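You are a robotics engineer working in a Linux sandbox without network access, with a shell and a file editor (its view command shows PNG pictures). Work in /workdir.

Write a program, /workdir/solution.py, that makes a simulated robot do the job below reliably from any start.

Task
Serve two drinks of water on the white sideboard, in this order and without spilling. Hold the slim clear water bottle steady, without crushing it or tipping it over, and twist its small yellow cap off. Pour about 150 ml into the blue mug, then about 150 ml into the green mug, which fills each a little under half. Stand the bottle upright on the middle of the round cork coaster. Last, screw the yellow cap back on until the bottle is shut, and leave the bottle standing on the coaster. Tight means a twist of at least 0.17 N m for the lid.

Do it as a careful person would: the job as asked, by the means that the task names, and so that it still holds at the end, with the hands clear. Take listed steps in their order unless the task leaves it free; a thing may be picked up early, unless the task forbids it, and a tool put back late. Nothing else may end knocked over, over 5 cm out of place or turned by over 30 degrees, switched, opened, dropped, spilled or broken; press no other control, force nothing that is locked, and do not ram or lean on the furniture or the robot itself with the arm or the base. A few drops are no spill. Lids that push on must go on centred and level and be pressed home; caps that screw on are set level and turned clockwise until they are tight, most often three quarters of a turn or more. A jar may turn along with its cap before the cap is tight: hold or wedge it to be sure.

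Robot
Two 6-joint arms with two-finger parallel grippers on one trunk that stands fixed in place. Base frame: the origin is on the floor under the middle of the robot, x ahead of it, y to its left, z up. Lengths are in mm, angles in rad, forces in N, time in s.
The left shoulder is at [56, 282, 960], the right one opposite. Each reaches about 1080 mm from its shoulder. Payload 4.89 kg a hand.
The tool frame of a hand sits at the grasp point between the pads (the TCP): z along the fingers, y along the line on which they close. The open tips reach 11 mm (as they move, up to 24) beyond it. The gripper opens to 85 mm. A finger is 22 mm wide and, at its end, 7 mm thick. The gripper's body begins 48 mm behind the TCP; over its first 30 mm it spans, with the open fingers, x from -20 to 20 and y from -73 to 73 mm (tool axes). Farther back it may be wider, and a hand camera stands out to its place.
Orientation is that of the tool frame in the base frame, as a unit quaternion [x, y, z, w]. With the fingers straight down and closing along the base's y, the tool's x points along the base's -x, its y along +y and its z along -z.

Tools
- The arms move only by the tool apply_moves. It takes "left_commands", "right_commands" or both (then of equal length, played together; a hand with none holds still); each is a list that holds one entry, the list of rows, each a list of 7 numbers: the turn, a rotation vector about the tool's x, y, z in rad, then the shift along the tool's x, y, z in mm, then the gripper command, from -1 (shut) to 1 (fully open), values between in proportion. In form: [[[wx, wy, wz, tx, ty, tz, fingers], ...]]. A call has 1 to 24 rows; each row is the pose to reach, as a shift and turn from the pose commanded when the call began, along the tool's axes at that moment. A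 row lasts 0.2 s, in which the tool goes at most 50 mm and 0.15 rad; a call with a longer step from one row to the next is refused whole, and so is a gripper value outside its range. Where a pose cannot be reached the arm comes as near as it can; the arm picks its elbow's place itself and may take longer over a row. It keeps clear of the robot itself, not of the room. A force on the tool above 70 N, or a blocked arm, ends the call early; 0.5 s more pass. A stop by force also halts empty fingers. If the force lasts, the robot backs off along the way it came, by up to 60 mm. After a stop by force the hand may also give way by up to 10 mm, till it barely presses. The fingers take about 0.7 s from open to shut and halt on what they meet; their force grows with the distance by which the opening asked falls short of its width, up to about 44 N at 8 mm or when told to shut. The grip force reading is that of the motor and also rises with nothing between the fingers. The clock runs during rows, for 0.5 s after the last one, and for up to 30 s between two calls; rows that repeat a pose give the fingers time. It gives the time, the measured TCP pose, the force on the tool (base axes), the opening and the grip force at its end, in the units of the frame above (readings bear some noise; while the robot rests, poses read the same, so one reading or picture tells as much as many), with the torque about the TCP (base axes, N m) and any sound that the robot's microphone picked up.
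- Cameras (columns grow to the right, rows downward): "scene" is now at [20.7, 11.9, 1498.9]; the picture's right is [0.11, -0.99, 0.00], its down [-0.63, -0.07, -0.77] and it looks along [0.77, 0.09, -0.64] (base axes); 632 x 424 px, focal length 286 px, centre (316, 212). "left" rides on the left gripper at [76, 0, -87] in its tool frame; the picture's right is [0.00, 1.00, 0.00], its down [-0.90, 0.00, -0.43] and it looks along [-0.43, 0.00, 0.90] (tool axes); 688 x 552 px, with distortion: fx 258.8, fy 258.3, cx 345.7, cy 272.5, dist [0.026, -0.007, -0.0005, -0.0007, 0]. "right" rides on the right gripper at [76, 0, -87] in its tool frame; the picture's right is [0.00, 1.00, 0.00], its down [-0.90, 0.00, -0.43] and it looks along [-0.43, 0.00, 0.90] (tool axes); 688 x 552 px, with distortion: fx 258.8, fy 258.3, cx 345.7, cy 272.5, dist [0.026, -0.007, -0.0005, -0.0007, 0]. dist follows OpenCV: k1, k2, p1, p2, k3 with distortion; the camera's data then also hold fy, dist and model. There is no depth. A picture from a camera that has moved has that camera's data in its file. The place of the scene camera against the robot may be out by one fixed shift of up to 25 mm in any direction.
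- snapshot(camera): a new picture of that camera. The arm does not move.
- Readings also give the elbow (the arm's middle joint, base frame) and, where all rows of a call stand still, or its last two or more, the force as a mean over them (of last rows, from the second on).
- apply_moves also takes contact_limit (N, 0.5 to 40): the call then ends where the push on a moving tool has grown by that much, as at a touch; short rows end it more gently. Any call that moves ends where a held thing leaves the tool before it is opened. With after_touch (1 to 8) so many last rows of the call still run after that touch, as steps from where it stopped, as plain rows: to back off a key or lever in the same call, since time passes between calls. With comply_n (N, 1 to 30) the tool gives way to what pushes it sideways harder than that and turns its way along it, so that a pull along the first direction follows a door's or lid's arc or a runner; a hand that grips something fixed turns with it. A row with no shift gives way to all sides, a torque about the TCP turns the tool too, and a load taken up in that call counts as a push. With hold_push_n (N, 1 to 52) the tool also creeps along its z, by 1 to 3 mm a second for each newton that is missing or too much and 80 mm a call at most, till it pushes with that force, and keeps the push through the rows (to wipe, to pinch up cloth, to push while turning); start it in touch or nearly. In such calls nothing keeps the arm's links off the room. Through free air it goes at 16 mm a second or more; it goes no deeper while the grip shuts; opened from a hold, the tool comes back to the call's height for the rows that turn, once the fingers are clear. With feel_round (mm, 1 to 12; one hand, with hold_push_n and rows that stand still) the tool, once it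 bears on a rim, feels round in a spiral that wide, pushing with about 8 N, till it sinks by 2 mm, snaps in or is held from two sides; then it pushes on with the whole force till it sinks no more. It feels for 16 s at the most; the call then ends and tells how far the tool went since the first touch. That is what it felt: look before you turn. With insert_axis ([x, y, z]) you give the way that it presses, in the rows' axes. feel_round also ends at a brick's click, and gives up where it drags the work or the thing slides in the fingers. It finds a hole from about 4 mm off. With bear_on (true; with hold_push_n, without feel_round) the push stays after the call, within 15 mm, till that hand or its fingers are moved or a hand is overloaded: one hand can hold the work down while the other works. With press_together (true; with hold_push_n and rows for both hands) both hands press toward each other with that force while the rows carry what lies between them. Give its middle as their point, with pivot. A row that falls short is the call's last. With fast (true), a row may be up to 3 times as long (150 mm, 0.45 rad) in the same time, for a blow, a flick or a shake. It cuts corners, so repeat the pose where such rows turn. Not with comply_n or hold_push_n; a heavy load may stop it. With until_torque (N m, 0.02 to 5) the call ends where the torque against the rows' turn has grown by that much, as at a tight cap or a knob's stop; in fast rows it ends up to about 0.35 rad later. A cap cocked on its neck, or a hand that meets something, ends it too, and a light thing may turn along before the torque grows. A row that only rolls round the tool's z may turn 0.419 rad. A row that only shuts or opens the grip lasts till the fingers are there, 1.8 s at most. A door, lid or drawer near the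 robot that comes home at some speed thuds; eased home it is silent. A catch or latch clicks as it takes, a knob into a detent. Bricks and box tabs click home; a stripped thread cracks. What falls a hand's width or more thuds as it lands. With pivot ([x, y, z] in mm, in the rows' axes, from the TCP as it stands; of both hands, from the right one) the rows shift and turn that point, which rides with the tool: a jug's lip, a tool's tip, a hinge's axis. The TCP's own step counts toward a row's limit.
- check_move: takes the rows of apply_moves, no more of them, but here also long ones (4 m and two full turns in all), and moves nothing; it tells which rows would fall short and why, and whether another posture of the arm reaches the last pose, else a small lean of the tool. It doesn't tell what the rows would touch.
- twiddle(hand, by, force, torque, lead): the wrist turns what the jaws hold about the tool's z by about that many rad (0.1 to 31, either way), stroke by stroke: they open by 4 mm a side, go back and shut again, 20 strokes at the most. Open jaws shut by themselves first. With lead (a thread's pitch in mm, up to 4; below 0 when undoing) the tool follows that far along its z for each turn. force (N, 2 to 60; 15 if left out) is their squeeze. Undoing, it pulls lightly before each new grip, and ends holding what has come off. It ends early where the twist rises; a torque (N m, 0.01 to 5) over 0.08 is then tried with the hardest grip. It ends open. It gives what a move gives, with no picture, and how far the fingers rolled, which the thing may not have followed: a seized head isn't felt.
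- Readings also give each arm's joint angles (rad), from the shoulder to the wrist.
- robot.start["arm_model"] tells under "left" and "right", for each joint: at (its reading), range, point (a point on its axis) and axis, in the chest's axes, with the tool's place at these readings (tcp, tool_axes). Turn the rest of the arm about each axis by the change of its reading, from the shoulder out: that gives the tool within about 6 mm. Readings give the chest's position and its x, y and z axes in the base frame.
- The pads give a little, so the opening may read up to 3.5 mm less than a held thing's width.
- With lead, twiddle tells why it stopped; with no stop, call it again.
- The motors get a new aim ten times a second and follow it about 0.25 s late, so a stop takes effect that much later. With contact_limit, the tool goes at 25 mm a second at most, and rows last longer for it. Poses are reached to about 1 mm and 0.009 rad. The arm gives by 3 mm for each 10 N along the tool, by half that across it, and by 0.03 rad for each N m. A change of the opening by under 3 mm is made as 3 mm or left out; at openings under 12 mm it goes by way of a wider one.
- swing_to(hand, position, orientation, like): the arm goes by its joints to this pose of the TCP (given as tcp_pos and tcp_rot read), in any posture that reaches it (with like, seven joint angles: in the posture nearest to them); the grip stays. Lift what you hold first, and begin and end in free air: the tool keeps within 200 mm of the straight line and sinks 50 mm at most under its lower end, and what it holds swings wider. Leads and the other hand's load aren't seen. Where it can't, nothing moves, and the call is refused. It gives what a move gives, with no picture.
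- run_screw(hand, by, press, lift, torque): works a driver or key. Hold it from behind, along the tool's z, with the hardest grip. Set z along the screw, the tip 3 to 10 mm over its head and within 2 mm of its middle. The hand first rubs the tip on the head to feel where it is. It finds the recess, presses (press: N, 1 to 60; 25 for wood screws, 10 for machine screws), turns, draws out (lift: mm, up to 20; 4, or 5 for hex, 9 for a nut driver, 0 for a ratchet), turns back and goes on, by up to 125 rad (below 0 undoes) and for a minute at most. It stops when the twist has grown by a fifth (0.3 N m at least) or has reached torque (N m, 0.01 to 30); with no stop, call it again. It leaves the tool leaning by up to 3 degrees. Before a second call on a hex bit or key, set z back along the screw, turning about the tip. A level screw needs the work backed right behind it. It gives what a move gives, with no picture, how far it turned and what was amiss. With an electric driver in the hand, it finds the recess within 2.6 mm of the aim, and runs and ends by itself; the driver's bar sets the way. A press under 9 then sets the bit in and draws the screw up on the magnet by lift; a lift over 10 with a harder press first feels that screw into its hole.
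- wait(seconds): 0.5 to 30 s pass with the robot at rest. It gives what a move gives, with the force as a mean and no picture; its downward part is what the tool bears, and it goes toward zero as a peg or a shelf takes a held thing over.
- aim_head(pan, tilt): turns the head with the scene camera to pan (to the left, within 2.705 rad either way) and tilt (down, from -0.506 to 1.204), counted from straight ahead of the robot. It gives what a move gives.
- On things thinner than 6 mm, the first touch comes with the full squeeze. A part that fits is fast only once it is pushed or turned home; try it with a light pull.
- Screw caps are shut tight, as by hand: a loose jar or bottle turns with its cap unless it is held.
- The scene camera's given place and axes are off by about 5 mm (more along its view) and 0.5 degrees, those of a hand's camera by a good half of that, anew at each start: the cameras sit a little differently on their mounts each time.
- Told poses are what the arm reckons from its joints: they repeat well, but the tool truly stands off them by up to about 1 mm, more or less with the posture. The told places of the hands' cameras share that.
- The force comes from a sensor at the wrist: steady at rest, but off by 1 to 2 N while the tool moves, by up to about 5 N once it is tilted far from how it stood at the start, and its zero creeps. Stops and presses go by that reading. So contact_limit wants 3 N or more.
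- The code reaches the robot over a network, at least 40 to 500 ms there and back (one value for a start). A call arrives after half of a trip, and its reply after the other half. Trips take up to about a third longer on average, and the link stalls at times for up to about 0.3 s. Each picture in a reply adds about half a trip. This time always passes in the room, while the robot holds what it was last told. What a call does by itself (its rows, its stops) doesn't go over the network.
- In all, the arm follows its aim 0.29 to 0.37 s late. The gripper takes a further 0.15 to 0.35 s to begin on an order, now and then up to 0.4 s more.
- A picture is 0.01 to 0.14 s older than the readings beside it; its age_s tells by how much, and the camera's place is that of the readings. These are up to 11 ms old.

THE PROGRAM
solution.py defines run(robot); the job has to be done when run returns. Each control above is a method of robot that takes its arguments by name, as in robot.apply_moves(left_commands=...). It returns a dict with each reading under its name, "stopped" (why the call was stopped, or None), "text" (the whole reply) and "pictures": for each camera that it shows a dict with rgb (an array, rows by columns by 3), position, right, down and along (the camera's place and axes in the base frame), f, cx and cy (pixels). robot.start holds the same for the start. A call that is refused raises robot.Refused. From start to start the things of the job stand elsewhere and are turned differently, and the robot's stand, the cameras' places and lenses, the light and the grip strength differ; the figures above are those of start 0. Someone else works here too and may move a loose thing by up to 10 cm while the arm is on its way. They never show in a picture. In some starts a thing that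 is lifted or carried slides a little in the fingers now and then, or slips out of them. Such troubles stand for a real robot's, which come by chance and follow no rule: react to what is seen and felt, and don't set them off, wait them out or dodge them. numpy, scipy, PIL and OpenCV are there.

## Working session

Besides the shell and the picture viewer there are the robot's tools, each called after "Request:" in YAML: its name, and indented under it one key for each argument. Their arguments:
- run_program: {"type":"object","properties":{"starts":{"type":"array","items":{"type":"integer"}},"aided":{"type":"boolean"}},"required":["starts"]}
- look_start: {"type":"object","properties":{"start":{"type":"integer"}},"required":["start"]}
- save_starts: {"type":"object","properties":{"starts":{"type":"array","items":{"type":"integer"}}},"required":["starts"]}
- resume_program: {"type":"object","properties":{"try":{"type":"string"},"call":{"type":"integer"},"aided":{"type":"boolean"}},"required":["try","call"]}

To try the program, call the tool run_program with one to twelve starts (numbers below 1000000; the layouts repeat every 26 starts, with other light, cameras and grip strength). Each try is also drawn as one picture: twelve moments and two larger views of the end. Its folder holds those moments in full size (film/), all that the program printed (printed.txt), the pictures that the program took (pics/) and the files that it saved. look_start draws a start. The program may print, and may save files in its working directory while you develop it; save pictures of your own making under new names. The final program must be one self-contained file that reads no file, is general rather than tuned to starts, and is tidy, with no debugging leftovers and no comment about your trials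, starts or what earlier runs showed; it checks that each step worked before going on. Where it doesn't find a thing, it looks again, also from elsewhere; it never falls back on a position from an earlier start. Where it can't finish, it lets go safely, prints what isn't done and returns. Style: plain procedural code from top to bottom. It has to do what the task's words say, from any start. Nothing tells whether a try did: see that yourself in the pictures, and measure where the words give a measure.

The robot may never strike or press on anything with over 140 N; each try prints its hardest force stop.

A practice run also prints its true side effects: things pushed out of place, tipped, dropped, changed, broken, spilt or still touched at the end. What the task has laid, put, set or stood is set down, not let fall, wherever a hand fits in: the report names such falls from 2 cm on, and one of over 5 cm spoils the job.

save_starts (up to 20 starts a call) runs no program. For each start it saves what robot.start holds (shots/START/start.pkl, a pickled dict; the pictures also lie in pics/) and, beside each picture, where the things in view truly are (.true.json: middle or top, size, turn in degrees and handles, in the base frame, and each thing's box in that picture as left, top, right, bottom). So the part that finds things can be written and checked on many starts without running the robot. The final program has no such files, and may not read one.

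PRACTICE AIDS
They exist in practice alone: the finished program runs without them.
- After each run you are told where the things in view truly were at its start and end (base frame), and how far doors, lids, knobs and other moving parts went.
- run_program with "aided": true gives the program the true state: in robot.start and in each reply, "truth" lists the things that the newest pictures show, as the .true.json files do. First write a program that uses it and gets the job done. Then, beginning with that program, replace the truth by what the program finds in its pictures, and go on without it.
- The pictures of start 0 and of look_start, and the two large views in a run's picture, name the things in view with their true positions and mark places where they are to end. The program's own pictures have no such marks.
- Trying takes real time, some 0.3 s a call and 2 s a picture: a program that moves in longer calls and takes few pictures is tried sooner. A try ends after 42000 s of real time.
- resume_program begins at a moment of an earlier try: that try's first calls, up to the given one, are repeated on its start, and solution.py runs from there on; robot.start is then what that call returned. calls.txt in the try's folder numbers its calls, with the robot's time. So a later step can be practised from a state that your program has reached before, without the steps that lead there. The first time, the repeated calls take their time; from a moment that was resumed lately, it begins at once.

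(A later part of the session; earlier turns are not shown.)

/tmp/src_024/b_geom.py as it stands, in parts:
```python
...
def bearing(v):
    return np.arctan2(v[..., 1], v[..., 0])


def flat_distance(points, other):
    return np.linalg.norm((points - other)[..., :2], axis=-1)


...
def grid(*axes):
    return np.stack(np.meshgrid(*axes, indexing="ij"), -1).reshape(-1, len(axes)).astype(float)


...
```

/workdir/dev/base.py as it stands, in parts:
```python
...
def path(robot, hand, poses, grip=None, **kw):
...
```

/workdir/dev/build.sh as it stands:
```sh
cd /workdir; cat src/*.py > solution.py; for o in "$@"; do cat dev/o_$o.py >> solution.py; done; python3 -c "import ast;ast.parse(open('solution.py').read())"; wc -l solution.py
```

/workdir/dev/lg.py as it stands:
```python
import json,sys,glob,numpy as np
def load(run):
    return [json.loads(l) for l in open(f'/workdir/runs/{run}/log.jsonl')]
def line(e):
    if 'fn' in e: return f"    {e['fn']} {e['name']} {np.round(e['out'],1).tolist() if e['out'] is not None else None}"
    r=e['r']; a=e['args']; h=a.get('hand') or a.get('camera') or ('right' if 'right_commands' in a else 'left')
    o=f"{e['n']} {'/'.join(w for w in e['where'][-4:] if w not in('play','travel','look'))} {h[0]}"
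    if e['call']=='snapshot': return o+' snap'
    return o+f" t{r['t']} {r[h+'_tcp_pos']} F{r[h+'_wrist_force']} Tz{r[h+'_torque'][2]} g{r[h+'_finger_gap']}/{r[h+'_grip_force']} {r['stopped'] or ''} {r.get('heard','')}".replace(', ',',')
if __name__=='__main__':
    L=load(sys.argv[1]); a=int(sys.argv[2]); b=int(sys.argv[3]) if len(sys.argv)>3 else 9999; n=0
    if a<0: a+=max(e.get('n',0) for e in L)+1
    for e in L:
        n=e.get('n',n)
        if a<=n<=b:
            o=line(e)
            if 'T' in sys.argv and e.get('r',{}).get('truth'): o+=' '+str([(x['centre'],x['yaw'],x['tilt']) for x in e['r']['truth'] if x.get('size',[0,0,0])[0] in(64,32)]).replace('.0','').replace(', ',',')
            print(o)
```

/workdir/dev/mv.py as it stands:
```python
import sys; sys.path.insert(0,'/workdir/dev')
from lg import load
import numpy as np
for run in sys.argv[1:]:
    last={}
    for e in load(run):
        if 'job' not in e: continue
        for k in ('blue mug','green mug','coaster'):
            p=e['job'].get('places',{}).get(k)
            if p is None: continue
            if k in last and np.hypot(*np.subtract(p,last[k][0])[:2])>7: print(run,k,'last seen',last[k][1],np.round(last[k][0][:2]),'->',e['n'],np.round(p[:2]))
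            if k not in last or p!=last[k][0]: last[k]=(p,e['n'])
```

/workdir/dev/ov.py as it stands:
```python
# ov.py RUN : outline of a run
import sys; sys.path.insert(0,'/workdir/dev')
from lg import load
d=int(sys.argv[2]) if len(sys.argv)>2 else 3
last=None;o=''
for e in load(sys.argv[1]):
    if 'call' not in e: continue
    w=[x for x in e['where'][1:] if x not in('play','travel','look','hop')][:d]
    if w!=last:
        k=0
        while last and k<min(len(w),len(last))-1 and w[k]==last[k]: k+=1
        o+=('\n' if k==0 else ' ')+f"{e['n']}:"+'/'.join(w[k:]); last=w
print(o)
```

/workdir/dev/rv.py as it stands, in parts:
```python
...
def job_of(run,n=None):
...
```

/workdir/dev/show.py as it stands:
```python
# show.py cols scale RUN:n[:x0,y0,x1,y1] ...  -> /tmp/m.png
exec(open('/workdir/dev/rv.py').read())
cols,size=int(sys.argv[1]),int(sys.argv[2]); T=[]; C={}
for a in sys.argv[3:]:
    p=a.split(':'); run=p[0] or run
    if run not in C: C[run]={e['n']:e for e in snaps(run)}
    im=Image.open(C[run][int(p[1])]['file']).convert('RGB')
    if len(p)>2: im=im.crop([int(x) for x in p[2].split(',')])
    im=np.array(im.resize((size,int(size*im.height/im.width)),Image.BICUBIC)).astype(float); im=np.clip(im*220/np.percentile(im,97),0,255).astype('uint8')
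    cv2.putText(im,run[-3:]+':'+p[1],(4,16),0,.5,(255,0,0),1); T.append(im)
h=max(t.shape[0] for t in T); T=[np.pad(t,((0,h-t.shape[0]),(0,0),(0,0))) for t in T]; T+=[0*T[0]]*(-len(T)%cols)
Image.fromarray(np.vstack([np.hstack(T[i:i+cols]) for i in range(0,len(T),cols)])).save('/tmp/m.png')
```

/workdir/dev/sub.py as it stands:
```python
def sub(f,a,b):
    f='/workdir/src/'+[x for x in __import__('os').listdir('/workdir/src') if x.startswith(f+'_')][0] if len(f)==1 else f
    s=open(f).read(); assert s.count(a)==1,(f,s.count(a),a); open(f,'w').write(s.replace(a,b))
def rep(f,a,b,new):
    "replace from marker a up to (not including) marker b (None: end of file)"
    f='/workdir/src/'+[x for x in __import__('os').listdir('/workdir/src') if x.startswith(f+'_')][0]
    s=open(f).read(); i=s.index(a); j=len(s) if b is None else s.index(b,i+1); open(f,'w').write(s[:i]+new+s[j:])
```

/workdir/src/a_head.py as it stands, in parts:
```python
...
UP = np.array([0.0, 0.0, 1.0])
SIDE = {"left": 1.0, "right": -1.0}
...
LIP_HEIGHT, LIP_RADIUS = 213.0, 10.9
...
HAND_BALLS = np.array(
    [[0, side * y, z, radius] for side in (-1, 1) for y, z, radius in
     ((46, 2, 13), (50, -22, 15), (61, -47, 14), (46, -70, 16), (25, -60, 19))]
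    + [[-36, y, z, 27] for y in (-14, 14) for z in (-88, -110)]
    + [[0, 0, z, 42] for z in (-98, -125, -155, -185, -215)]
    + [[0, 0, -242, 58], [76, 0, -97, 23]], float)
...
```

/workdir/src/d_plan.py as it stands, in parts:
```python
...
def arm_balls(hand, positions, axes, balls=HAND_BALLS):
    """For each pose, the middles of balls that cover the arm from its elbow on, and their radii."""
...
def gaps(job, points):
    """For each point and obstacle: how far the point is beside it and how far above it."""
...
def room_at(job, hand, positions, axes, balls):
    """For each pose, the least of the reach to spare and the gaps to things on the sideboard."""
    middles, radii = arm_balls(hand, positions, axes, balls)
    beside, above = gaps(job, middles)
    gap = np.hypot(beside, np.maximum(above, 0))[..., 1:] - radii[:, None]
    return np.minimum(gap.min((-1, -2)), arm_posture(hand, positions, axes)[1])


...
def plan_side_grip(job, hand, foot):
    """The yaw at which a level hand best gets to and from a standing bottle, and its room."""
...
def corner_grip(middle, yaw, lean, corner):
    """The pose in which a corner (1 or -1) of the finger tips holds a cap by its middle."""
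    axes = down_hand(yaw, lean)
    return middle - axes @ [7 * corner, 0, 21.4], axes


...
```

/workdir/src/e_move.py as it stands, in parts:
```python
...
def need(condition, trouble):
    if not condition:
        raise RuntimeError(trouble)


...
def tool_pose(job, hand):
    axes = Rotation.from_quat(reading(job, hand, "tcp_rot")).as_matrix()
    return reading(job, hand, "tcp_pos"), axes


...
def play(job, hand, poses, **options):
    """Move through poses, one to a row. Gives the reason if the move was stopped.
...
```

```bash
cd /workdir && cat > dev/lint.py <<'E'
import ast,re,glob
src=''.join(open(f).read() for f in sorted(glob.glob('/workdir/src/*.py')))
for i,l in enumerate(src.split('\n'),1):
    if len(l)>100: print('long',i,len(l),l[:70])
t=ast.parse(src)
names=[n.name for n in t.body if isinstance(n,ast.FunctionDef)]+[x.id for n in t.body if isinstance(n,ast.Assign) for x in ast.walk(n.targets[0]) if isinstance(x,ast.Name)]
for n in names:
    if len(re.findall(r'\b'+n+r'\b',src))<2: print('unused',n)
import builtins
glob_=set(names)|set(dir(builtins))|{a.asname or a.name for n in t.body if isinstance(n,(ast.Import,ast.ImportFrom)) for a in n.names}
for f in t.body:
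    if isinstance(f,ast.FunctionDef):
        st={x.id for x in ast.walk(f) if isinstance(x,ast.Name) and isinstance(x.ctx,ast.Store)}|{a.arg for a in ast.walk(f) if isinstance(a,ast.arg)}|{x.name for x in ast.walk(f) if isinstance(x,(ast.FunctionDef,ast.ExceptHandler)) and x is not f}
        ld={x.id for x in ast.walk(f) if isinstance(x,ast.Name) and isinstance(x.ctx,ast.Load)}
        if st-ld-{'_'}: print('unused in',f.name,st-ld-{'_'})
        if ld-st-glob_: print('UNDEFINED in',f.name,ld-st-glob_)
        if st&set(names): print('shadow',f.name,st&set(names))
E
python3 dev/lint.py; cat dev/o_wet.py dev/o_end.py | head -60
```

```text
long 32 104 BOTTLE_INSIDE = ((2, 4, 12, 128, 140, 188, LIP_HEIGHT), (1, 26, 31.4, 
long 106 101        ((32, 33), (55, 33), (78, 33), (101, 33), (125, 33), (152, 25),
long 554 102     """Points of the held bottle's axis in the tool frame. If it has s
long 637 101     room = np.min([room_at(crowded, "right", *corner_grip(foot + UP * 
long 911 101     need(play(job, hand, poses, contact_limit=force), f"the {hand} han
long 1201 105     return max(SIDE, key=lambda hand: min(plan_side_grip(job, hand, jo
long 1381 102     """Hold the bottle with the left hand, where its water shows and t
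long 1451 101     """Take the held cap to a roomy spot, stand it on its edge there a
unused in hold_firmly {'foot'}
unused in free_bottle_hand {'foot'}


# ======== development overlay: extra measurements round a wet pour
_tip_out, _tilt_bottle, _leave = tip_out, tilt_bottle, leave_bottle
def tilt_bottle(job, name, plan, start, end):
    _tilt_bottle(job, name, plan, start, end)
    if end > 1.0:
        hold = job["hold"]
        try: measure_hold(job)
        except RuntimeError: pass
        job["hold"] = hold
def tip_out(job, name, plan, amount):
    a = load_on(job, job["holder"]); w = job["water"]
    _tip_out(job, name, plan, amount)
    look(job, job["holder"])
    print(name, "water %.0f asked %.0f weighed %.0f" % (w, amount, (a - load_on(job, job["holder"])) / 9.81e-3))
def load_on(job, hand):
    position, axes = tool_pose(job, hand)
    loads = []
    for _ in range(6):
        play(job, hand, [(position + 2 * UP, axes)] + [(position, axes)] * 2)
        job["now"] = job["robot"].wait(seconds=0.5)
        loads.append(-reading(job, hand, "mean force")[2])
    return np.mean(loads)


# ======== development overlay: close looks at the mugs and the bottle at the end
_leave = leave_bottle
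def end_views(job):
    for name in MUGS:
        foot = job["places"][name]; hand = "left" if foot[1] > 0 else "right"
        yaw = bearing(foot - SHOULDER[hand]); axes = down_hand(yaw, 0.2)
        make_way(job, hand, [foot])
        hop(job, hand, *within_reach(hand, foot + UP * 150 + heading(yaw) * 5, axes))
        job["now"] = job["robot"].wait(seconds=0.5)
        look(job, hand)
        travel(job, hand, [within_reach(hand, foot + UP * 150 + heading(yaw) * 90, axes)])
        job["now"] = job["robot"].wait(seconds=0.5)
        look(job, hand)
        rest(job, hand)
def leave_bottle(job):
    _leave(job)
    try: end_views(job)
    except Exception as e: print("end views:", repr(e)[:80])
```

```bash
cd /workdir && python3 - <<'E'
import sys; sys.path.insert(0,'dev')
from sub import sub,rep
sub('a','BOTTLE_INSIDE = ((2, 4, 12, 128, 140, 188, LIP_HEIGHT), (1, 26, 31.4, 31.4, 29, LIP_RADIUS, LIP_RADIUS))','''BOTTLE_INSIDE = ((2, 4, 12, 128, 140, 188, LIP_HEIGHT),  # heights, and the radii at them
                 (1, 26, 31.4, 31.4, 29, LIP_RADIUS, LIP_RADIUS))''')
sub('a','''    + [[x, 0, 0, radius] for x, radius in
       ((32, 33), (55, 33), (78, 33), (101, 33), (125, 33), (152, 25), (175, 17), (199, 17))], float)''','''    + [[x, 0, 0, 33] for x in (32, 55, 78, 101, 125)]
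    + [[152, 0, 0, 25], [175, 0, 0, 17], [199, 0, 0, 17]], float)''')
sub('d',"Points of the held bottle's axis in the tool frame. If it has slid, it leans about the pads.","Points of the held bottle's axis in the tool frame. Once slid, it leans about the pads.")
sub('d','''    room = np.min([room_at(crowded, "right", *corner_grip(foot + UP * up, yaws, lean, 0), HAND_BALLS)
                   for up, lean in grid([8, 50], np.linspace(-1, 1, 5) * np.pi / 4)], 0)
''','''    grips = [corner_grip(foot + UP * up, yaws, lean, 0)
             for up, lean in grid([8, 50], np.linspace(-1, 1, 5) * np.pi / 4)]
    room = np.min([room_at(crowded, "right", *poses, HAND_BALLS) for poses in grips], 0)
''')
sub('e','''    need(play(job, hand, poses, contact_limit=force), f"the {hand} hand felt nothing under its load")''','''    touched = play(job, hand, poses, contact_limit=force)
    need(touched, f"the {hand} hand felt nothing under its load")''')
sub('g','''    return max(SIDE, key=lambda hand: min(plan_side_grip(job, hand, job["places"][job["bottle"]])[1], 5))''','''    foot = job["places"][job["bottle"]]
    return max(SIDE, key=lambda hand: min(plan_side_grip(job, hand, foot)[1], 5))''')
sub('g','''np.linalg.norm((job["places"][job["bottle"]] - job["places"]["coaster"])[:2])''','''flat_distance(job["places"][job["bottle"]], job["places"]["coaster"])''')
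sub('i',"Hold the bottle with the left hand, where its water shows and the right one gets at its cap.","Hold the bottle in the left hand, where its water shows and the right gets at its cap.")
sub('i',"Take the held cap to a roomy spot, stand it on its edge there and lay it on its other face.","Take the held cap to a roomy spot, stand it on its edge and lay it on its other face.")
E
python3 dev/lint.py; sh dev/build.sh log; cp -r src /tmp/src_031
```

```text
unused in hold_firmly {'foot'}
unused in free_bottle_hand {'foot'}
1740 solution.py
```

Request:
run_program:
  starts: [214,225,220,231,233,213,221,230,232,211,216,222]

```text
start 214: the program ran to its end; ended at 360 s after 181 calls; force stops 0; side effects: none; picture: runs/031_start214/film.png
truly, at the start (base frame, mm): still water bottle middle [966.0, 192.0, 928.0], turned 92.0 degrees; mug middle [1045.0, 42.0, 869.0], turned -31.0 degrees; mug middle [768.0, -333.0, 869.0], turned -11.0 degrees; coaster middle [891.0, -117.0, 825.0], turned 82.0 degrees
truly, at the end (base frame, mm): still water bottle middle [893.0, -119.0, 934.0], turned 72.0 degrees; mug middle [1045.0, 42.0, 869.0], turned -31.0 degrees; mug middle [768.0, -333.0, 869.0], turned -11.0 degrees; coaster middle [891.0, -118.0, 825.0], turned 82.0 degrees
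truly, parts that move: spray bottle trigger turns from 0 (shut) to 20 (open) degrees: -0 at the start, -0 to -0 on the way, -0 at the end; top sideboard drawer slides from 0 (shut) to 338 (open) mm: 0 at the start, 0 to 0 on the way, 0 at the end; kettle lid turns from 0 (shut) to 82 (open) degrees: -0 at the start, -0 to -0 on the way, -0 at the end
The blue mug holds about 154 ml.
The green mug holds about 144 ml.

start 225: the program ran to its end; ended at 335 s after 175 calls; force stops 0; side effects: none; picture: runs/031_start225/film.png
truly, at the start (base frame, mm): still water bottle middle [685.0, 441.0, 930.0], turned -127.0 degrees; mug middle [803.0, 301.0, 871.0], turned -168.0 degrees; mug middle [790.0, 140.0, 871.0], turned -131.0 degrees; coaster middle [868.0, -11.0, 826.0], turned 13.0 degrees; lid middle [685.0, 441.0, 1033.0], turned -127.0 degrees
truly, at the end (base frame, mm): still water bottle middle [870.0, -12.0, 936.0], turned -151.0 degrees; mug middle [803.0, 301.0, 871.0], turned -168.0 degrees; mug middle [790.0, 140.0, 871.0], turned -131.0 degrees; coaster middle [868.0, -11.0, 826.0], turned 13.0 degrees; spray bottle trigger middle [962.0, 173.0, 1049.0], turned to -0.0 degrees (shut 0.0, open 20.0); water jug middle [844.0, -476.0, 928.0], turned -84.0 degrees
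truly, parts that move: spray bottle trigger turns from 0 (shut) to 20 (open) degrees: -0 at the start, -0 to -0 on the way, -0 at the end; top sideboard drawer slides from 0 (shut) to 338 (open) mm: 0 at the start, 0 to 0 on the way, 0 at the end
The blue mug holds about 154 ml.
The green mug holds about 144 ml.

start 220: the program ran to its end; ended at 611 s after 293 calls; force stops 0; side effects: none; picture: runs/031_start220/film.png
truly, at the start (base frame, mm): still water bottle middle [930.0, 1.0, 921.0], turned 83.0 degrees; mug middle [798.0, -79.0, 862.0], turned 177.0 degrees; mug middle [766.0, -243.0, 862.0], turned 33.0 degrees; coaster middle [643.0, -565.0, 817.0], turned 141.0 degrees
truly, at the end (base frame, mm): still water bottle middle [646.0, -563.0, 927.0], turned -36.0 degrees; mug middle [737.0, -129.0, 862.0], turned 178.0 degrees; mug middle [766.0, -243.0, 862.0], turned 33.0 degrees; coaster middle [644.0, -565.0, 817.0], turned 136.0 degrees; lid middle [646.0, -563.0, 1030.0], turned -152.0 degrees; spray bottle trigger middle [917.0, -149.0, 1040.0], turned to -0.0 degrees (shut 0.0, open 20.0)
truly, parts that move: spray bottle trigger turns from 0 (shut) to 20 (open) degrees: -0 at the start, -0 to -0 on the way, -0 at the end; top sideboard drawer slides from 0 (shut) to 338 (open) mm: 0 at the start, 0 to 0 on the way, 0 at the end
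The blue mug holds about 147 ml.
The green mug holds about 154 ml.

start 231: the program ran to its end; ended at 448 s after 200 calls; force stops 0; side effects: none; picture: runs/031_start231/film.png
truly, at the start (base frame, mm): still water bottle middle [733.0, 276.0, 927.0], turned 165.0 degrees; mug middle [808.0, 71.0, 868.0], turned 34.0 degrees; mug middle [808.0, -81.0, 868.0], turned 80.0 degrees; coaster middle [837.0, -390.0, 823.0], turned -143.0 degrees; lid middle [733.0, 276.0, 1030.0], turned 165.0 degrees
truly, at the end (base frame, mm): still water bottle middle [837.0, -390.0, 933.0], turned 82.0 degrees; mug middle [808.0, 71.0, 868.0], turned 34.0 degrees; mug middle [808.0, -81.0, 868.0], turned 80.0 degrees; coaster middle [837.0, -390.0, 823.0], turned -145.0 degrees; lid middle [837.0, -390.0, 1036.0], turned 103.0 degrees
truly, parts that move: spray bottle trigger turns from 0 (shut) to 20 (open) degrees: -0 at the start, -0 to -0 on the way, -0 at the end; top sideboard drawer slides from 0 (shut) to 338 (open) mm: 0 at the start, 0 to 0 on the way, 0 at the end
The blue mug holds about 155 ml.
The green mug holds about 143 ml.

start 233: the program ran to its end; ended at 507 s after 256 calls; force stops 0; side effects: none; picture: runs/031_start233/film.png
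truly, at the start (base frame, mm): still water bottle middle [967.0, 196.0, 928.0], turned -160.0 degrees; mug middle [698.0, -29.0, 869.0], turned 8.0 degrees; mug middle [843.0, -323.0, 869.0], turned 72.0 degrees; coaster middle [689.0, -356.0, 824.0], turned 140.0 degrees
truly, at the end (base frame, mm): still water bottle middle [686.0, -358.0, 934.0], turned 24.0 degrees; mug middle [698.0, -29.0, 869.0], turned 8.0 degrees; mug middle [843.0, -323.0, 869.0], turned 72.0 degrees; coaster middle [690.0, -357.0, 824.0], turned 135.0 degrees; water jug middle [711.0, -782.0, 926.0], turned -95.0 degrees; flask cup middle [917.0, -730.0, 1053.0], turned -95.0 degrees; lid middle [686.0, -358.0, 1038.0], turned 98.0 degrees; sugar bowl lid middle [740.0, -624.0, 858.0], turned -5.0 degrees; sugar bowl middle [740.0, -624.0, 854.0], turned -5.0 degrees
truly, parts that move: spray bottle trigger turns from 0 (shut) to 20 (open) degrees: -0 at the start, -0 to -0 on the way, -0 at the end; top sideboard drawer slides from 0 (shut) to 338 (open) mm: 0 at the start, 0 to 0 on the way, 0 at the end; kettle lid turns from 0 (shut) to 82 (open) degrees: -0 at the start, -0 to -0 on the way, -0 at the end
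The blue mug holds about 152 ml.
The green mug holds about 164 ml.

start 213: the program ran to its end; ended at 588 s after 235 calls; force stops 0; side effects: none; picture: runs/031_start213/film.png
truly, at the start (base frame, mm): still water bottle middle [843.0, 288.0, 920.0], turned 62.0 degrees; mug middle [724.0, 3.0, 861.0], turned 111.0 degrees; mug middle [867.0, 89.0, 861.0], turned 55.0 degrees; coaster middle [766.0, -316.0, 816.0], turned -15.0 degrees; lid middle [843.0, 288.0, 1023.0], turned 62.0 degrees
truly, at the end (base frame, mm): still water bottle middle [766.0, -313.0, 926.0], turned -32.0 degrees; mug middle [724.0, 3.0, 861.0], turned 111.0 degrees; mug middle [867.0, 89.0, 861.0], turned 55.0 degrees; coaster middle [767.0, -316.0, 816.0], turned -18.0 degrees; lid middle [766.0, -313.0, 1029.0], turned 72.0 degrees; water jug middle [865.0, -650.0, 918.0], turned -89.0 degrees
truly, parts that move: spray bottle trigger turns from 0 (shut) to 20 (open) degrees: -0 at the start, -0 to -0 on the way, -0 at the end; top sideboard drawer slides from 0 (shut) to 338 (open) mm: 0 at the start, 0 to 0 on the way, 0 at the end
The blue mug holds about 152 ml.
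The green mug holds about 142 ml.

start 221: the program ran to its end; ended at 513 s after 238 calls; force stops 0; side effects: none; picture: runs/031_start221/film.png
truly, at the start (base frame, mm): still water bottle middle [876.0, 370.0, 935.0], turned 105.0 degrees; mug middle [711.0, 351.0, 876.0], turned -12.0 degrees; mug middle [828.0, 28.0, 876.0], turned -157.0 degrees; coaster middle [772.0, -280.0, 831.0], turned 157.0 degrees
truly, at the end (base frame, mm): still water bottle middle [773.0, -278.0, 941.0], turned 65.0 degrees; mug middle [711.0, 351.0, 876.0], turned -12.0 degrees; mug middle [828.0, 28.0, 876.0], turned -157.0 degrees; coaster middle [772.0, -279.0, 831.0], turned 156.0 degrees; lid middle [773.0, -278.0, 1044.0], turned 33.0 degrees
truly, parts that move: spray bottle trigger turns from 0 (shut) to 20 (open) degrees: -0 at the start, -0 to -0 on the way, -0 at the end; top sideboard drawer slides from 0 (shut) to 338 (open) mm: 0 at the start, 0 to 0 on the way, 0 at the end; left sideboard door turns from 0 (shut) to 108 (open) degrees: 0 at the start, 0 to 0 on the way, 0 at the end
The blue mug holds about 155 ml.
The green mug holds about 143 ml.

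start 230: the program ran to its end; ended at 429 s after 187 calls; force stops 0; side effects: none; picture: runs/031_start230/film.png
truly, at the start (base frame, mm): still water bottle middle [923.0, 257.0, 922.0], turned -134.0 degrees; mug middle [784.0, 135.0, 863.0], turned -27.0 degrees; mug middle [776.0, -34.0, 863.0], turned -135.0 degrees; coaster middle [822.0, -215.0, 819.0], turned -77.0 degrees; lid middle [923.0, 257.0, 1026.0], turned -134.0 degrees
truly, at the end (base frame, mm): still water bottle middle [824.0, -215.0, 928.0], turned -166.0 degrees; mug middle [784.0, 135.0, 863.0], turned -27.0 degrees; mug middle [785.0, -25.0, 863.0], turned -142.0 degrees; coaster middle [823.0, -215.0, 819.0], turned -77.0 degrees; water jug middle [865.0, -627.0, 921.0], turned -87.0 degrees
truly, parts that move: spray bottle trigger turns from 0 (shut) to 20 (open) degrees: -0 at the start, -0 to -0 on the way, -0 at the end; top sideboard drawer slides from 0 (shut) to 338 (open) mm: 0 at the start, 0 to 0 on the way, 0 at the end
The blue mug holds about 153 ml.
The green mug holds about 168 ml.

start 232: the program ran to its end; ended at 636 s after 312 calls; force stops 0; side effects: none; picture: runs/031_start232/film.png
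truly, at the start (base frame, mm): still water bottle middle [672.0, 195.0, 930.0], turned 62.0 degrees; mug middle [807.0, -45.0, 871.0], turned -81.0 degrees; mug middle [697.0, 38.0, 871.0], turned 99.0 degrees; coaster middle [710.0, -270.0, 826.0], turned -91.0 degrees; lid middle [672.0, 195.0, 1033.0], turned 62.0 degrees
truly, at the end (base frame, mm): still water bottle middle [711.0, -272.0, 936.0], turned -48.0 degrees; mug middle [807.0, -45.0, 871.0], turned -81.0 degrees; mug middle [697.0, 38.0, 871.0], turned 99.0 degrees; coaster middle [711.0, -270.0, 826.0], turned -94.0 degrees; lid middle [711.0, -272.0, 1040.0], turned -8.0 degrees; water jug middle [882.0, -596.0, 928.0], turned -85.0 degrees
truly, parts that move: spray bottle trigger turns from 0 (shut) to 20 (open) degrees: -0 at the start, -0 to -0 on the way, -0 at the end; top sideboard drawer slides from 0 (shut) to 338 (open) mm: 0 at the start, 0 to 0 on the way, 0 at the end
at 135 ['pour'] Trouble: the bottle can't be brought over the blue mug
The blue mug holds about 158 ml.
The green mug holds about 142 ml.

start 211: the program ran to its end; ended at 376 s after 204 calls; force stops 0; side effects: none; picture: runs/031_start211/film.png
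truly, at the start (base frame, mm): still water bottle middle [800.0, 274.0, 925.0], turned -3.0 degrees; mug middle [900.0, 114.0, 866.0], turned 110.0 degrees; mug middle [781.0, -152.0, 866.0], turned -69.0 degrees; coaster middle [670.0, -291.0, 822.0], turned -107.0 degrees; lid middle [800.0, 274.0, 1029.0], turned -3.0 degrees
truly, at the end (base frame, mm): still water bottle middle [669.0, -290.0, 931.0], turned -35.0 degrees; mug middle [900.0, 114.0, 866.0], turned 110.0 degrees; mug middle [781.0, -152.0, 866.0], turned -69.0 degrees; coaster middle [670.0, -291.0, 822.0], turned -107.0 degrees; water jug middle [705.0, -624.0, 924.0], turned -95.0 degrees; flask cup middle [898.0, -711.0, 1051.0], turned -95.0 degrees; lid middle [669.0, -290.0, 1035.0], turned 23.0 degrees; kettle lid middle [736.0, -963.0, 1033.0], turned to -0.0 degrees (shut 0.0, open 82.0); sugar bowl lid middle [733.0, -466.0, 855.0], turned -5.0 degrees; sugar bowl middle [733.0, -466.0, 851.0], turned -5.0 degrees
truly, parts that move: spray bottle trigger turns from 0 (shut) to 20 (open) degrees: -0 at the start, -0 to -0 on the way, -0 at the end; top sideboard drawer slides from 0 (shut) to 338 (open) mm: 0 at the start, 0 to 0 on the way, 0 at the end; kettle lid turns from 0 (shut) to 82 (open) degrees: -0 at the start, -0 to -0 on the way, -0 at the end
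The blue mug holds about 152 ml.
The green mug holds about 147 ml.

start 216: the program ran to its end; ended at 386 s after 207 calls; force stops 0; side effects: none; picture: runs/031_start216/film.png
truly, at the start (base frame, mm): still water bottle middle [863.0, 173.0, 924.0], turned 22.0 degrees; mug middle [833.0, 282.0, 865.0], turned -176.0 degrees; mug middle [707.0, -38.0, 865.0], turned 102.0 degrees; coaster middle [711.0, -242.0, 820.0], turned -73.0 degrees; lid middle [863.0, 173.0, 1027.0], turned 22.0 degrees
truly, at the end (base frame, mm): still water bottle middle [712.0, -244.0, 930.0], turned -28.0 degrees; mug middle [833.0, 282.0, 865.0], turned -176.0 degrees; mug middle [707.0, -38.0, 865.0], turned 102.0 degrees; coaster middle [711.0, -242.0, 820.0], turned -73.0 degrees; water jug middle [784.0, -579.0, 922.0], turned -90.0 degrees; lid middle [712.0, -244.0, 1033.0], turned 76.0 degrees; flask cup middle [984.0, -647.0, 1049.0], turned -90.0 degrees
truly, parts that move: spray bottle trigger turns from 0 (shut) to 20 (open) degrees: -0 at the start, -0 to -0 on the way, -0 at the end; top sideboard drawer slides from 0 (shut) to 338 (open) mm: 0 at the start, 0 to 0 on the way, 0 at the end
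The blue mug holds about 149 ml.
The green mug holds about 146 ml.

start 222: the program ran to its end; ended at 328 s after 165 calls; force stops 0; side effects: none; picture: runs/031_start222/film.png
truly, at the start (base frame, mm): still water bottle middle [914.0, 91.0, 933.0], turned 64.0 degrees; mug middle [736.0, 115.0, 874.0], turned -168.0 degrees; mug middle [820.0, -108.0, 874.0], turned 0.0 degrees; coaster middle [789.0, -217.0, 830.0], turned -177.0 degrees
truly, at the end (base frame, mm): still water bottle middle [787.0, -214.0, 939.0], turned 120.0 degrees; mug middle [736.0, 115.0, 874.0], turned -168.0 degrees; mug middle [820.0, -108.0, 874.0], turned 0.0 degrees; coaster middle [789.0, -217.0, 830.0], turned -177.0 degrees; water jug middle [756.0, -694.0, 932.0], turned -94.0 degrees; lid middle [787.0, -214.0, 1043.0], turned 137.0 degrees; sugar bowl lid middle [782.0, -535.0, 864.0], turned -4.0 degrees; sugar bowl middle [782.0, -535.0, 859.0], turned -4.0 degrees
truly, parts that move: spray bottle trigger turns from 0 (shut) to 20 (open) degrees: -0 at the start, -0 to -0 on the way, -0 at the end; top sideboard drawer slides from 0 (shut) to 338 (open) mm: 0 at the start, 0 to 0 on the way, 0 at the end
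The blue mug holds about 158 ml.
The green mug holds about 143 ml.
```

```bash
cd /workdir; python3 dev/mv.py 031_start230 031_start220 031_start233 | head; python3 dev/ov.py 031_start230 | sed -n 5,9p | cut -c1-900; python3 dev/ov.py 031_start232 | sed -n 5,6p | cut -c1-1200
```

```text
031_start230 green mug last seen 27 [788. -22.] -> 67 [793.  -7.]
031_start230 green mug last seen 67 [793.  -7.] -> 74 [789. -19.]
031_start230 blue mug last seen 88 [767. 142.] -> 126 [789. 197.]
031_start220 blue mug last seen 35 [819. -76.] -> 81 [ 755. -128.]
59:open_bottle/lift_cap_off 60:put_cap_down 61:put_cap_down/lower_to_touch 62:let_go_of_cap 64:free_cap_hand/rest
65:pour/aim_at_mug/look_again 67:hold_firmly 68:carry 72:look_again 74:hold_firmly 75:carry 77:look_again 79:aim_at_mug 80:aim_at_mug/measure_hold 81:tip_out/tilt_bottle 82:tip_out 83:tip_out/tilt_bottle 84:gauge_mug/water_in_mug 85:tilt_bottle 86:aim_at_mug/look_again 88:hold_firmly 89:carry 91:look_again 93:aim_at_mug 94:aim_at_mug/measure_hold 95:tip_out/tilt_bottle 96:tip_out 97:tip_out/tilt_bottle 98:gauge_mug/water_in_mug 99:tilt_bottle
100:stand_on_coaster/hold_firmly/measure_hold 101:look_again 103:carry_over/carry 105:look_again 107:set_bottle_down/measure_hold 108:settle 109:lower_to_touch 110:grip_afresh/set_fingers 112:centre_on_bottle 116:grip_bottle 123:hold_firmly/measure_hold 124:look_again 126:carry_over/carry 129:look_again 131:set_bottle_down/measure_hold 132:settle 133:lower_to_touch 134:grip_afresh/set_fingers 136:centre_on_bottle 140:grip_bottle
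145:close_bottle/look_again 147:sight_neck/views_from_above 152:set_cap_on/fetch_cap 162:set_cap_on 163:set_cap_on/cap_in_fingers 164:set_cap_on 165:set_cap_on/lower_cap_on 167:screw_cap_down/set_fingers 168:twist 169:ease_off 170:set_fingers 171:screw_cap_down 173:screw_cap_down/grip_cap 177:twist
179:leave_bottle/free_cap_hand/let_go_of_cap 181:rest 182:free_bottle_hand/release_bottle 186:look_again
56:open_bottle/lift_cap_off 57:put_cap_down 58:put_cap_down/lower_to_touch 59:let_go_of_cap 61:free_cap_hand/rest
62:pour/aim_at_mug/look_again 64:hold_firmly 65:carry 68:look_again 70:aim_at_mug 71:aim_at_mug/measure_hold 72:aim_at_mug 73:aim_at_mug/look_again 80:hold_firmly 81:carry 82:look_again 84:aim_at_mug 85:aim_at_mug/measure_hold 86:aim_at_mug 87:aim_at_mug/look_again 94:hold_firmly 95:carry 96:look_again 98:aim_at_mug 99:aim_at_mug/measure_hold 100:aim_at_mug 101:aim_at_mug/look_again 108:hold_firmly 109:carry 110:look_again 112:aim_at_mug 113:aim_at_mug/measure_hold 114:aim_at_mug 115:aim_at_mug/look_again 122:hold_firmly 123:carry 124:look_again 126:aim_at_mug 127:aim_at_mug/measure_hold 128:aim_at_mug 129:aim_at_mug/look_again
```

```bash
cd /workdir && python3 dev/lg.py 031_start230 1 130 | grep -E "mug'\] \[|snap" | grep -B1 "mug'" | grep -v '^--' | awk '/snap/{printf "\n%s ",$1;next}{printf "%s",$0}' | sed 's/  find//g' | cut -c1-200; echo;  dev/l 031_start230 14 36 | grep -v find | cut -c1-150
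```

```text
8    ['blue mug'] [767.0, 141.3, 816.5]   ['green mug'] [788.1, -22.5, 816.5]   ['blue mug'] [767.3, 141.6, 815.5]   ['green mug'] [788.4, -22.5, 815.5]
10    ['green mug'] [788.6, -22.5, 815.5]   ['blue mug'] [767.1, 141.2, 815.5]
16    ['green mug'] [788.0, -22.2, 815.5]   ['blue mug'] [767.3, 142.9, 815.5]
66    ['green mug'] [793.4, -7.2, 816.1]   ['blue mug'] [767.0, 143.3, 816.1]
67     plan_pour ['blue mug'] [-0.4, 1.0]
73    ['green mug'] [788.6, -18.8, 816.1]   ['blue mug'] [766.1, 143.6, 816.1]
74     plan_pour ['blue mug'] [-0.4, 1.0]
78    ['green mug'] [789.2, -20.5, 816.1]   ['blue mug'] [766.8, 141.8, 816.1]
87    ['green mug'] [789.6, -20.5, 816.1]   ['blue mug'] [766.8, 142.0, 816.1]
88     plan_pour ['green mug'] [-0.5, -1.0]
125    ['blue mug'] [789.1, 196.5, 816.1]

14 reach_round_bottle/hop l t32.1 [853.6,268.8,1066.9] F[2.6,-0.9,-3.2] Tz0.06 g85.1/0.1  
15 take_bottle/reach_round_bottle/look_again l snap
16 take_bottle/reach_round_bottle/look_again r snap
17 hold_for_opening/take_bottle/reach_round_bottle l t40.4 [853.2,270.1,927.7] F[2.1,-0.7,-3.5] Tz0.03 g85.1/0.1  
18 take_bottle/reach_round_bottle/centre_on_bottle l snap
19 reach_round_bottle/centre_on_bottle l t43.7 [923.5,256.4,929.0] F[2.3,-0.9,-4.0] Tz0.03 g85.1/0.1  
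20 take_bottle/reach_round_bottle/centre_on_bottle l snap
21 reach_round_bottle/centre_on_bottle l t46.1 [923.3,256.7,927.9] F[2.1,-0.6,-4.5] Tz0.0 g85.1/0.1  
22 take_bottle/grip_bottle/set_fingers l t48.2 [923.3,256.7,927.9] F[2.0,-0.6,-4.5] Tz0.0 g66.4/0.1  
23 open_bottle/hold_for_opening/take_bottle/grip_bottle l t49.8 [923.3,256.7,927.9] F[2.3,-0.5,-4.4] Tz-0.03 g66.4/0.0  
24 take_bottle/grip_bottle/set_fingers l t51.9 [923.0,256.6,928.1] F[1.8,-0.8,-4.7] Tz0.01 g59.2/9.1  
25 open_bottle/hold_for_opening/take_bottle/grip_bottle l t53.5 [923.0,256.6,928.1] F[1.2,-0.6,-4.6] Tz-0.01 g59.2/8.1  
26 take_bottle/grip_bottle/measure_hold l snap
27 hold_for_opening/water_in_bottle/measure_hold l snap
    water_in_bottle [] 409.9
    free_spot [] [751.9, -306.3, 816.1]
28 rest/hop r t59.4 [579.1,-635.8,1235.9] F[0.2,0.7,-1.0] Tz-0.03 g85.1/0.2  
29 carry_over/carry l t61.9 [923.0,257.0,1001.8] F[2.4,-0.7,-8.5] Tz-0.01 g59.2/8.9  
30 carry_over/carry/measure_hold l snap
31 carry_over/carry l t68.6 [786.1,-242.9,1000.7] F[2.3,-1.0,-7.9] Tz-0.12 g59.2/8.9  
32 carry_over/carry l t71.0 [751.0,-305.6,947.9] F[1.7,-0.5,-8.3] Tz-0.13 g59.2/9.1  
33 stand_nearby/set_bottle_down/measure_hold l snap
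34 set_bottle_down/settle l t73.4 [750.9,-305.6,934.0] F[1.0,-0.6,-7.3] Tz-0.05 g59.2/8.9  
35 stand_nearby/set_bottle_down/lower_to_touch l t76.8 [751.2,-305.5,928.2] F[1.6,-1.0,-6.0] Tz-0.06 g59.2/9.3 STOP 12  force 
36 hold_for_opening/grip_afresh/set_fingers l t78.9 [751.2,-305.6,928.1] F[1.8,-0.3,-3.5] Tz-0.18 g70.0/0.0  
```

```bash
cd /workdir && cat > dev/gap.py <<'E'
# gap.py RUN name from to [maxgap]: gaps between hands and a thing at the end of each call
exec(open('/workdir/dev/rv.py').read())
run,name,a,b=sys.argv[1],sys.argv[2],int(sys.argv[3]),int(sys.argv[4]); lim=float(sys.argv[5]) if len(sys.argv)>5 else 30
job=job_of(run,a); j=dict(job,clutter=[],places={name:job['places'][name]}); print(j['places'],job['handles'])
for e in load(run):
    if a<=e.get('n',0)<=b and e['call']!='snapshot':
        h=e['args'].get('hand') or ('right' if 'right_commands' in e['args'] else 'left')
        p,A=tool_pose({'now':e['r']},h); m,r=arm_balls(h,p,A); bs,ab=gaps(j,m); g=np.hypot(bs,np.maximum(ab,0))[:,2:]-r[:,None]
        k=np.unravel_index(g.argmin(),g.shape)
        if g.min()<lim: print(e['n'],h[0],[w for w in e['where'] if w not in('play','travel')][-1],'%.1f'%g.min(),k[1],(m[k[0]]-p)@A,p,'%.2f'%bearing(A[:,2]),e['r'][h+'_wrist_force'],e['r'][h+'_finger_gap'],np.array(e['job']['places'][name][:2]),np.array(e['job']['handles'].get(name,[0,0])[:2]))
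E
python3 dev/gap.py 031_start230 "green mug" 87 187 | head -50; python3 -c "
exec(open('/workdir/dev/rv.py').read())
print(job_of('031_start230',20)['handles'])"
```

```text
{'green mug': array([789.2, -20.5, 816.1])} {'blue mug': array([ 0.9, -0.5,  0. ]), 'green mug': array([0.2, 1. , 0. ])}
90 l carry 15.6 0 [  0. -50. -22.] [742.  -97.5 940.8] -0.54 [2.1, -1.1, -6.4] 57.6 [789.6 -20.5] [0.2 1. ]
93 l aim_at_mug 8.2 0 [ -0. -50. -22.] [741.5 -96.1 958.1] -0.54 [2.3, -0.8, -6.4] 57.6 [789.6 -20.5] [0.2 1. ]
97 l tilt_bottle 5.3 0 [  0. -50. -22.] [741.  -93.8 951.9] -0.54 [2.2, -0.8, -6.1] 57.6 [792.6 -18.8] [0.2 1. ]
99 l tilt_bottle 13.3 0 [  0. -50. -22.] [740.7 -94.9 938.4] -0.54 [1.4, -1.9, -3.4] 57.6 [792.6 -18.8] [0.2 1. ]
183 l release_bottle 28.3 0 [  0. -61. -47.] [ 771.1 -170.5  934. ] -0.70 [2.8, -1.0, -3.8] 85.1 [792.6 -18.8] [0.2 1. ]
{'blue mug': array([ 0.9, -0.5,  0. ]), 'green mug': array([-0.7, -0.7,  0. ])}
```

```bash
cd /workdir && python3 dev/mv.py $(ls runs | grep -E '^(024|025|031)') | head -30; python3 dev/show.py 3 460 031_start230:65 :66 :124 :125 031_start232:71 :68 && echo ok
```

```text
024_start140 blue mug last seen 88 [982. 145.] -> 93 [983. 159.]
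024_start140 blue mug last seen 98 [984. 153.] -> 100 [980. 145.]
024_start140 blue mug last seen 100 [980. 145.] -> 133 [984. 153.]
024_start140 blue mug last seen 175 [984. 156.] -> 238 [982. 146.]
024_start156 blue mug last seen 86 [926. 237.] -> 90 [929. 244.]
025_start188 blue mug last seen 144 [1030.   50.] -> 194 [1038.   46.]
025_start188 blue mug last seen 194 [1038.   46.] -> 271 [1031.   49.]
031_start213 green mug last seen 69 [855.  75.] -> 80 [861.  84.]
031_start213 blue mug last seen 200 [730. -12.] -> 205 [732.  -3.]
031_start216 blue mug last seen 27 [854. 288.] -> 69 [850. 282.]
031_start220 blue mug last seen 35 [819. -76.] -> 81 [ 755. -128.]
031_start221 green mug last seen 200 [844.  36.] -> 206 [848.  44.]
031_start222 blue mug last seen 88 [752. 123.] -> 94 [756. 132.]
031_start230 green mug last seen 27 [788. -22.] -> 67 [793.  -7.]
031_start230 green mug last seen 67 [793.  -7.] -> 74 [789. -19.]
031_start230 blue mug last seen 88 [767. 142.] -> 126 [789. 197.]
031_start232 blue mug last seen 27 [805. -28.] -> 64 [822. -38.]
031_start232 blue mug last seen 64 [822. -38.] -> 146 [804. -27.]
ok
```

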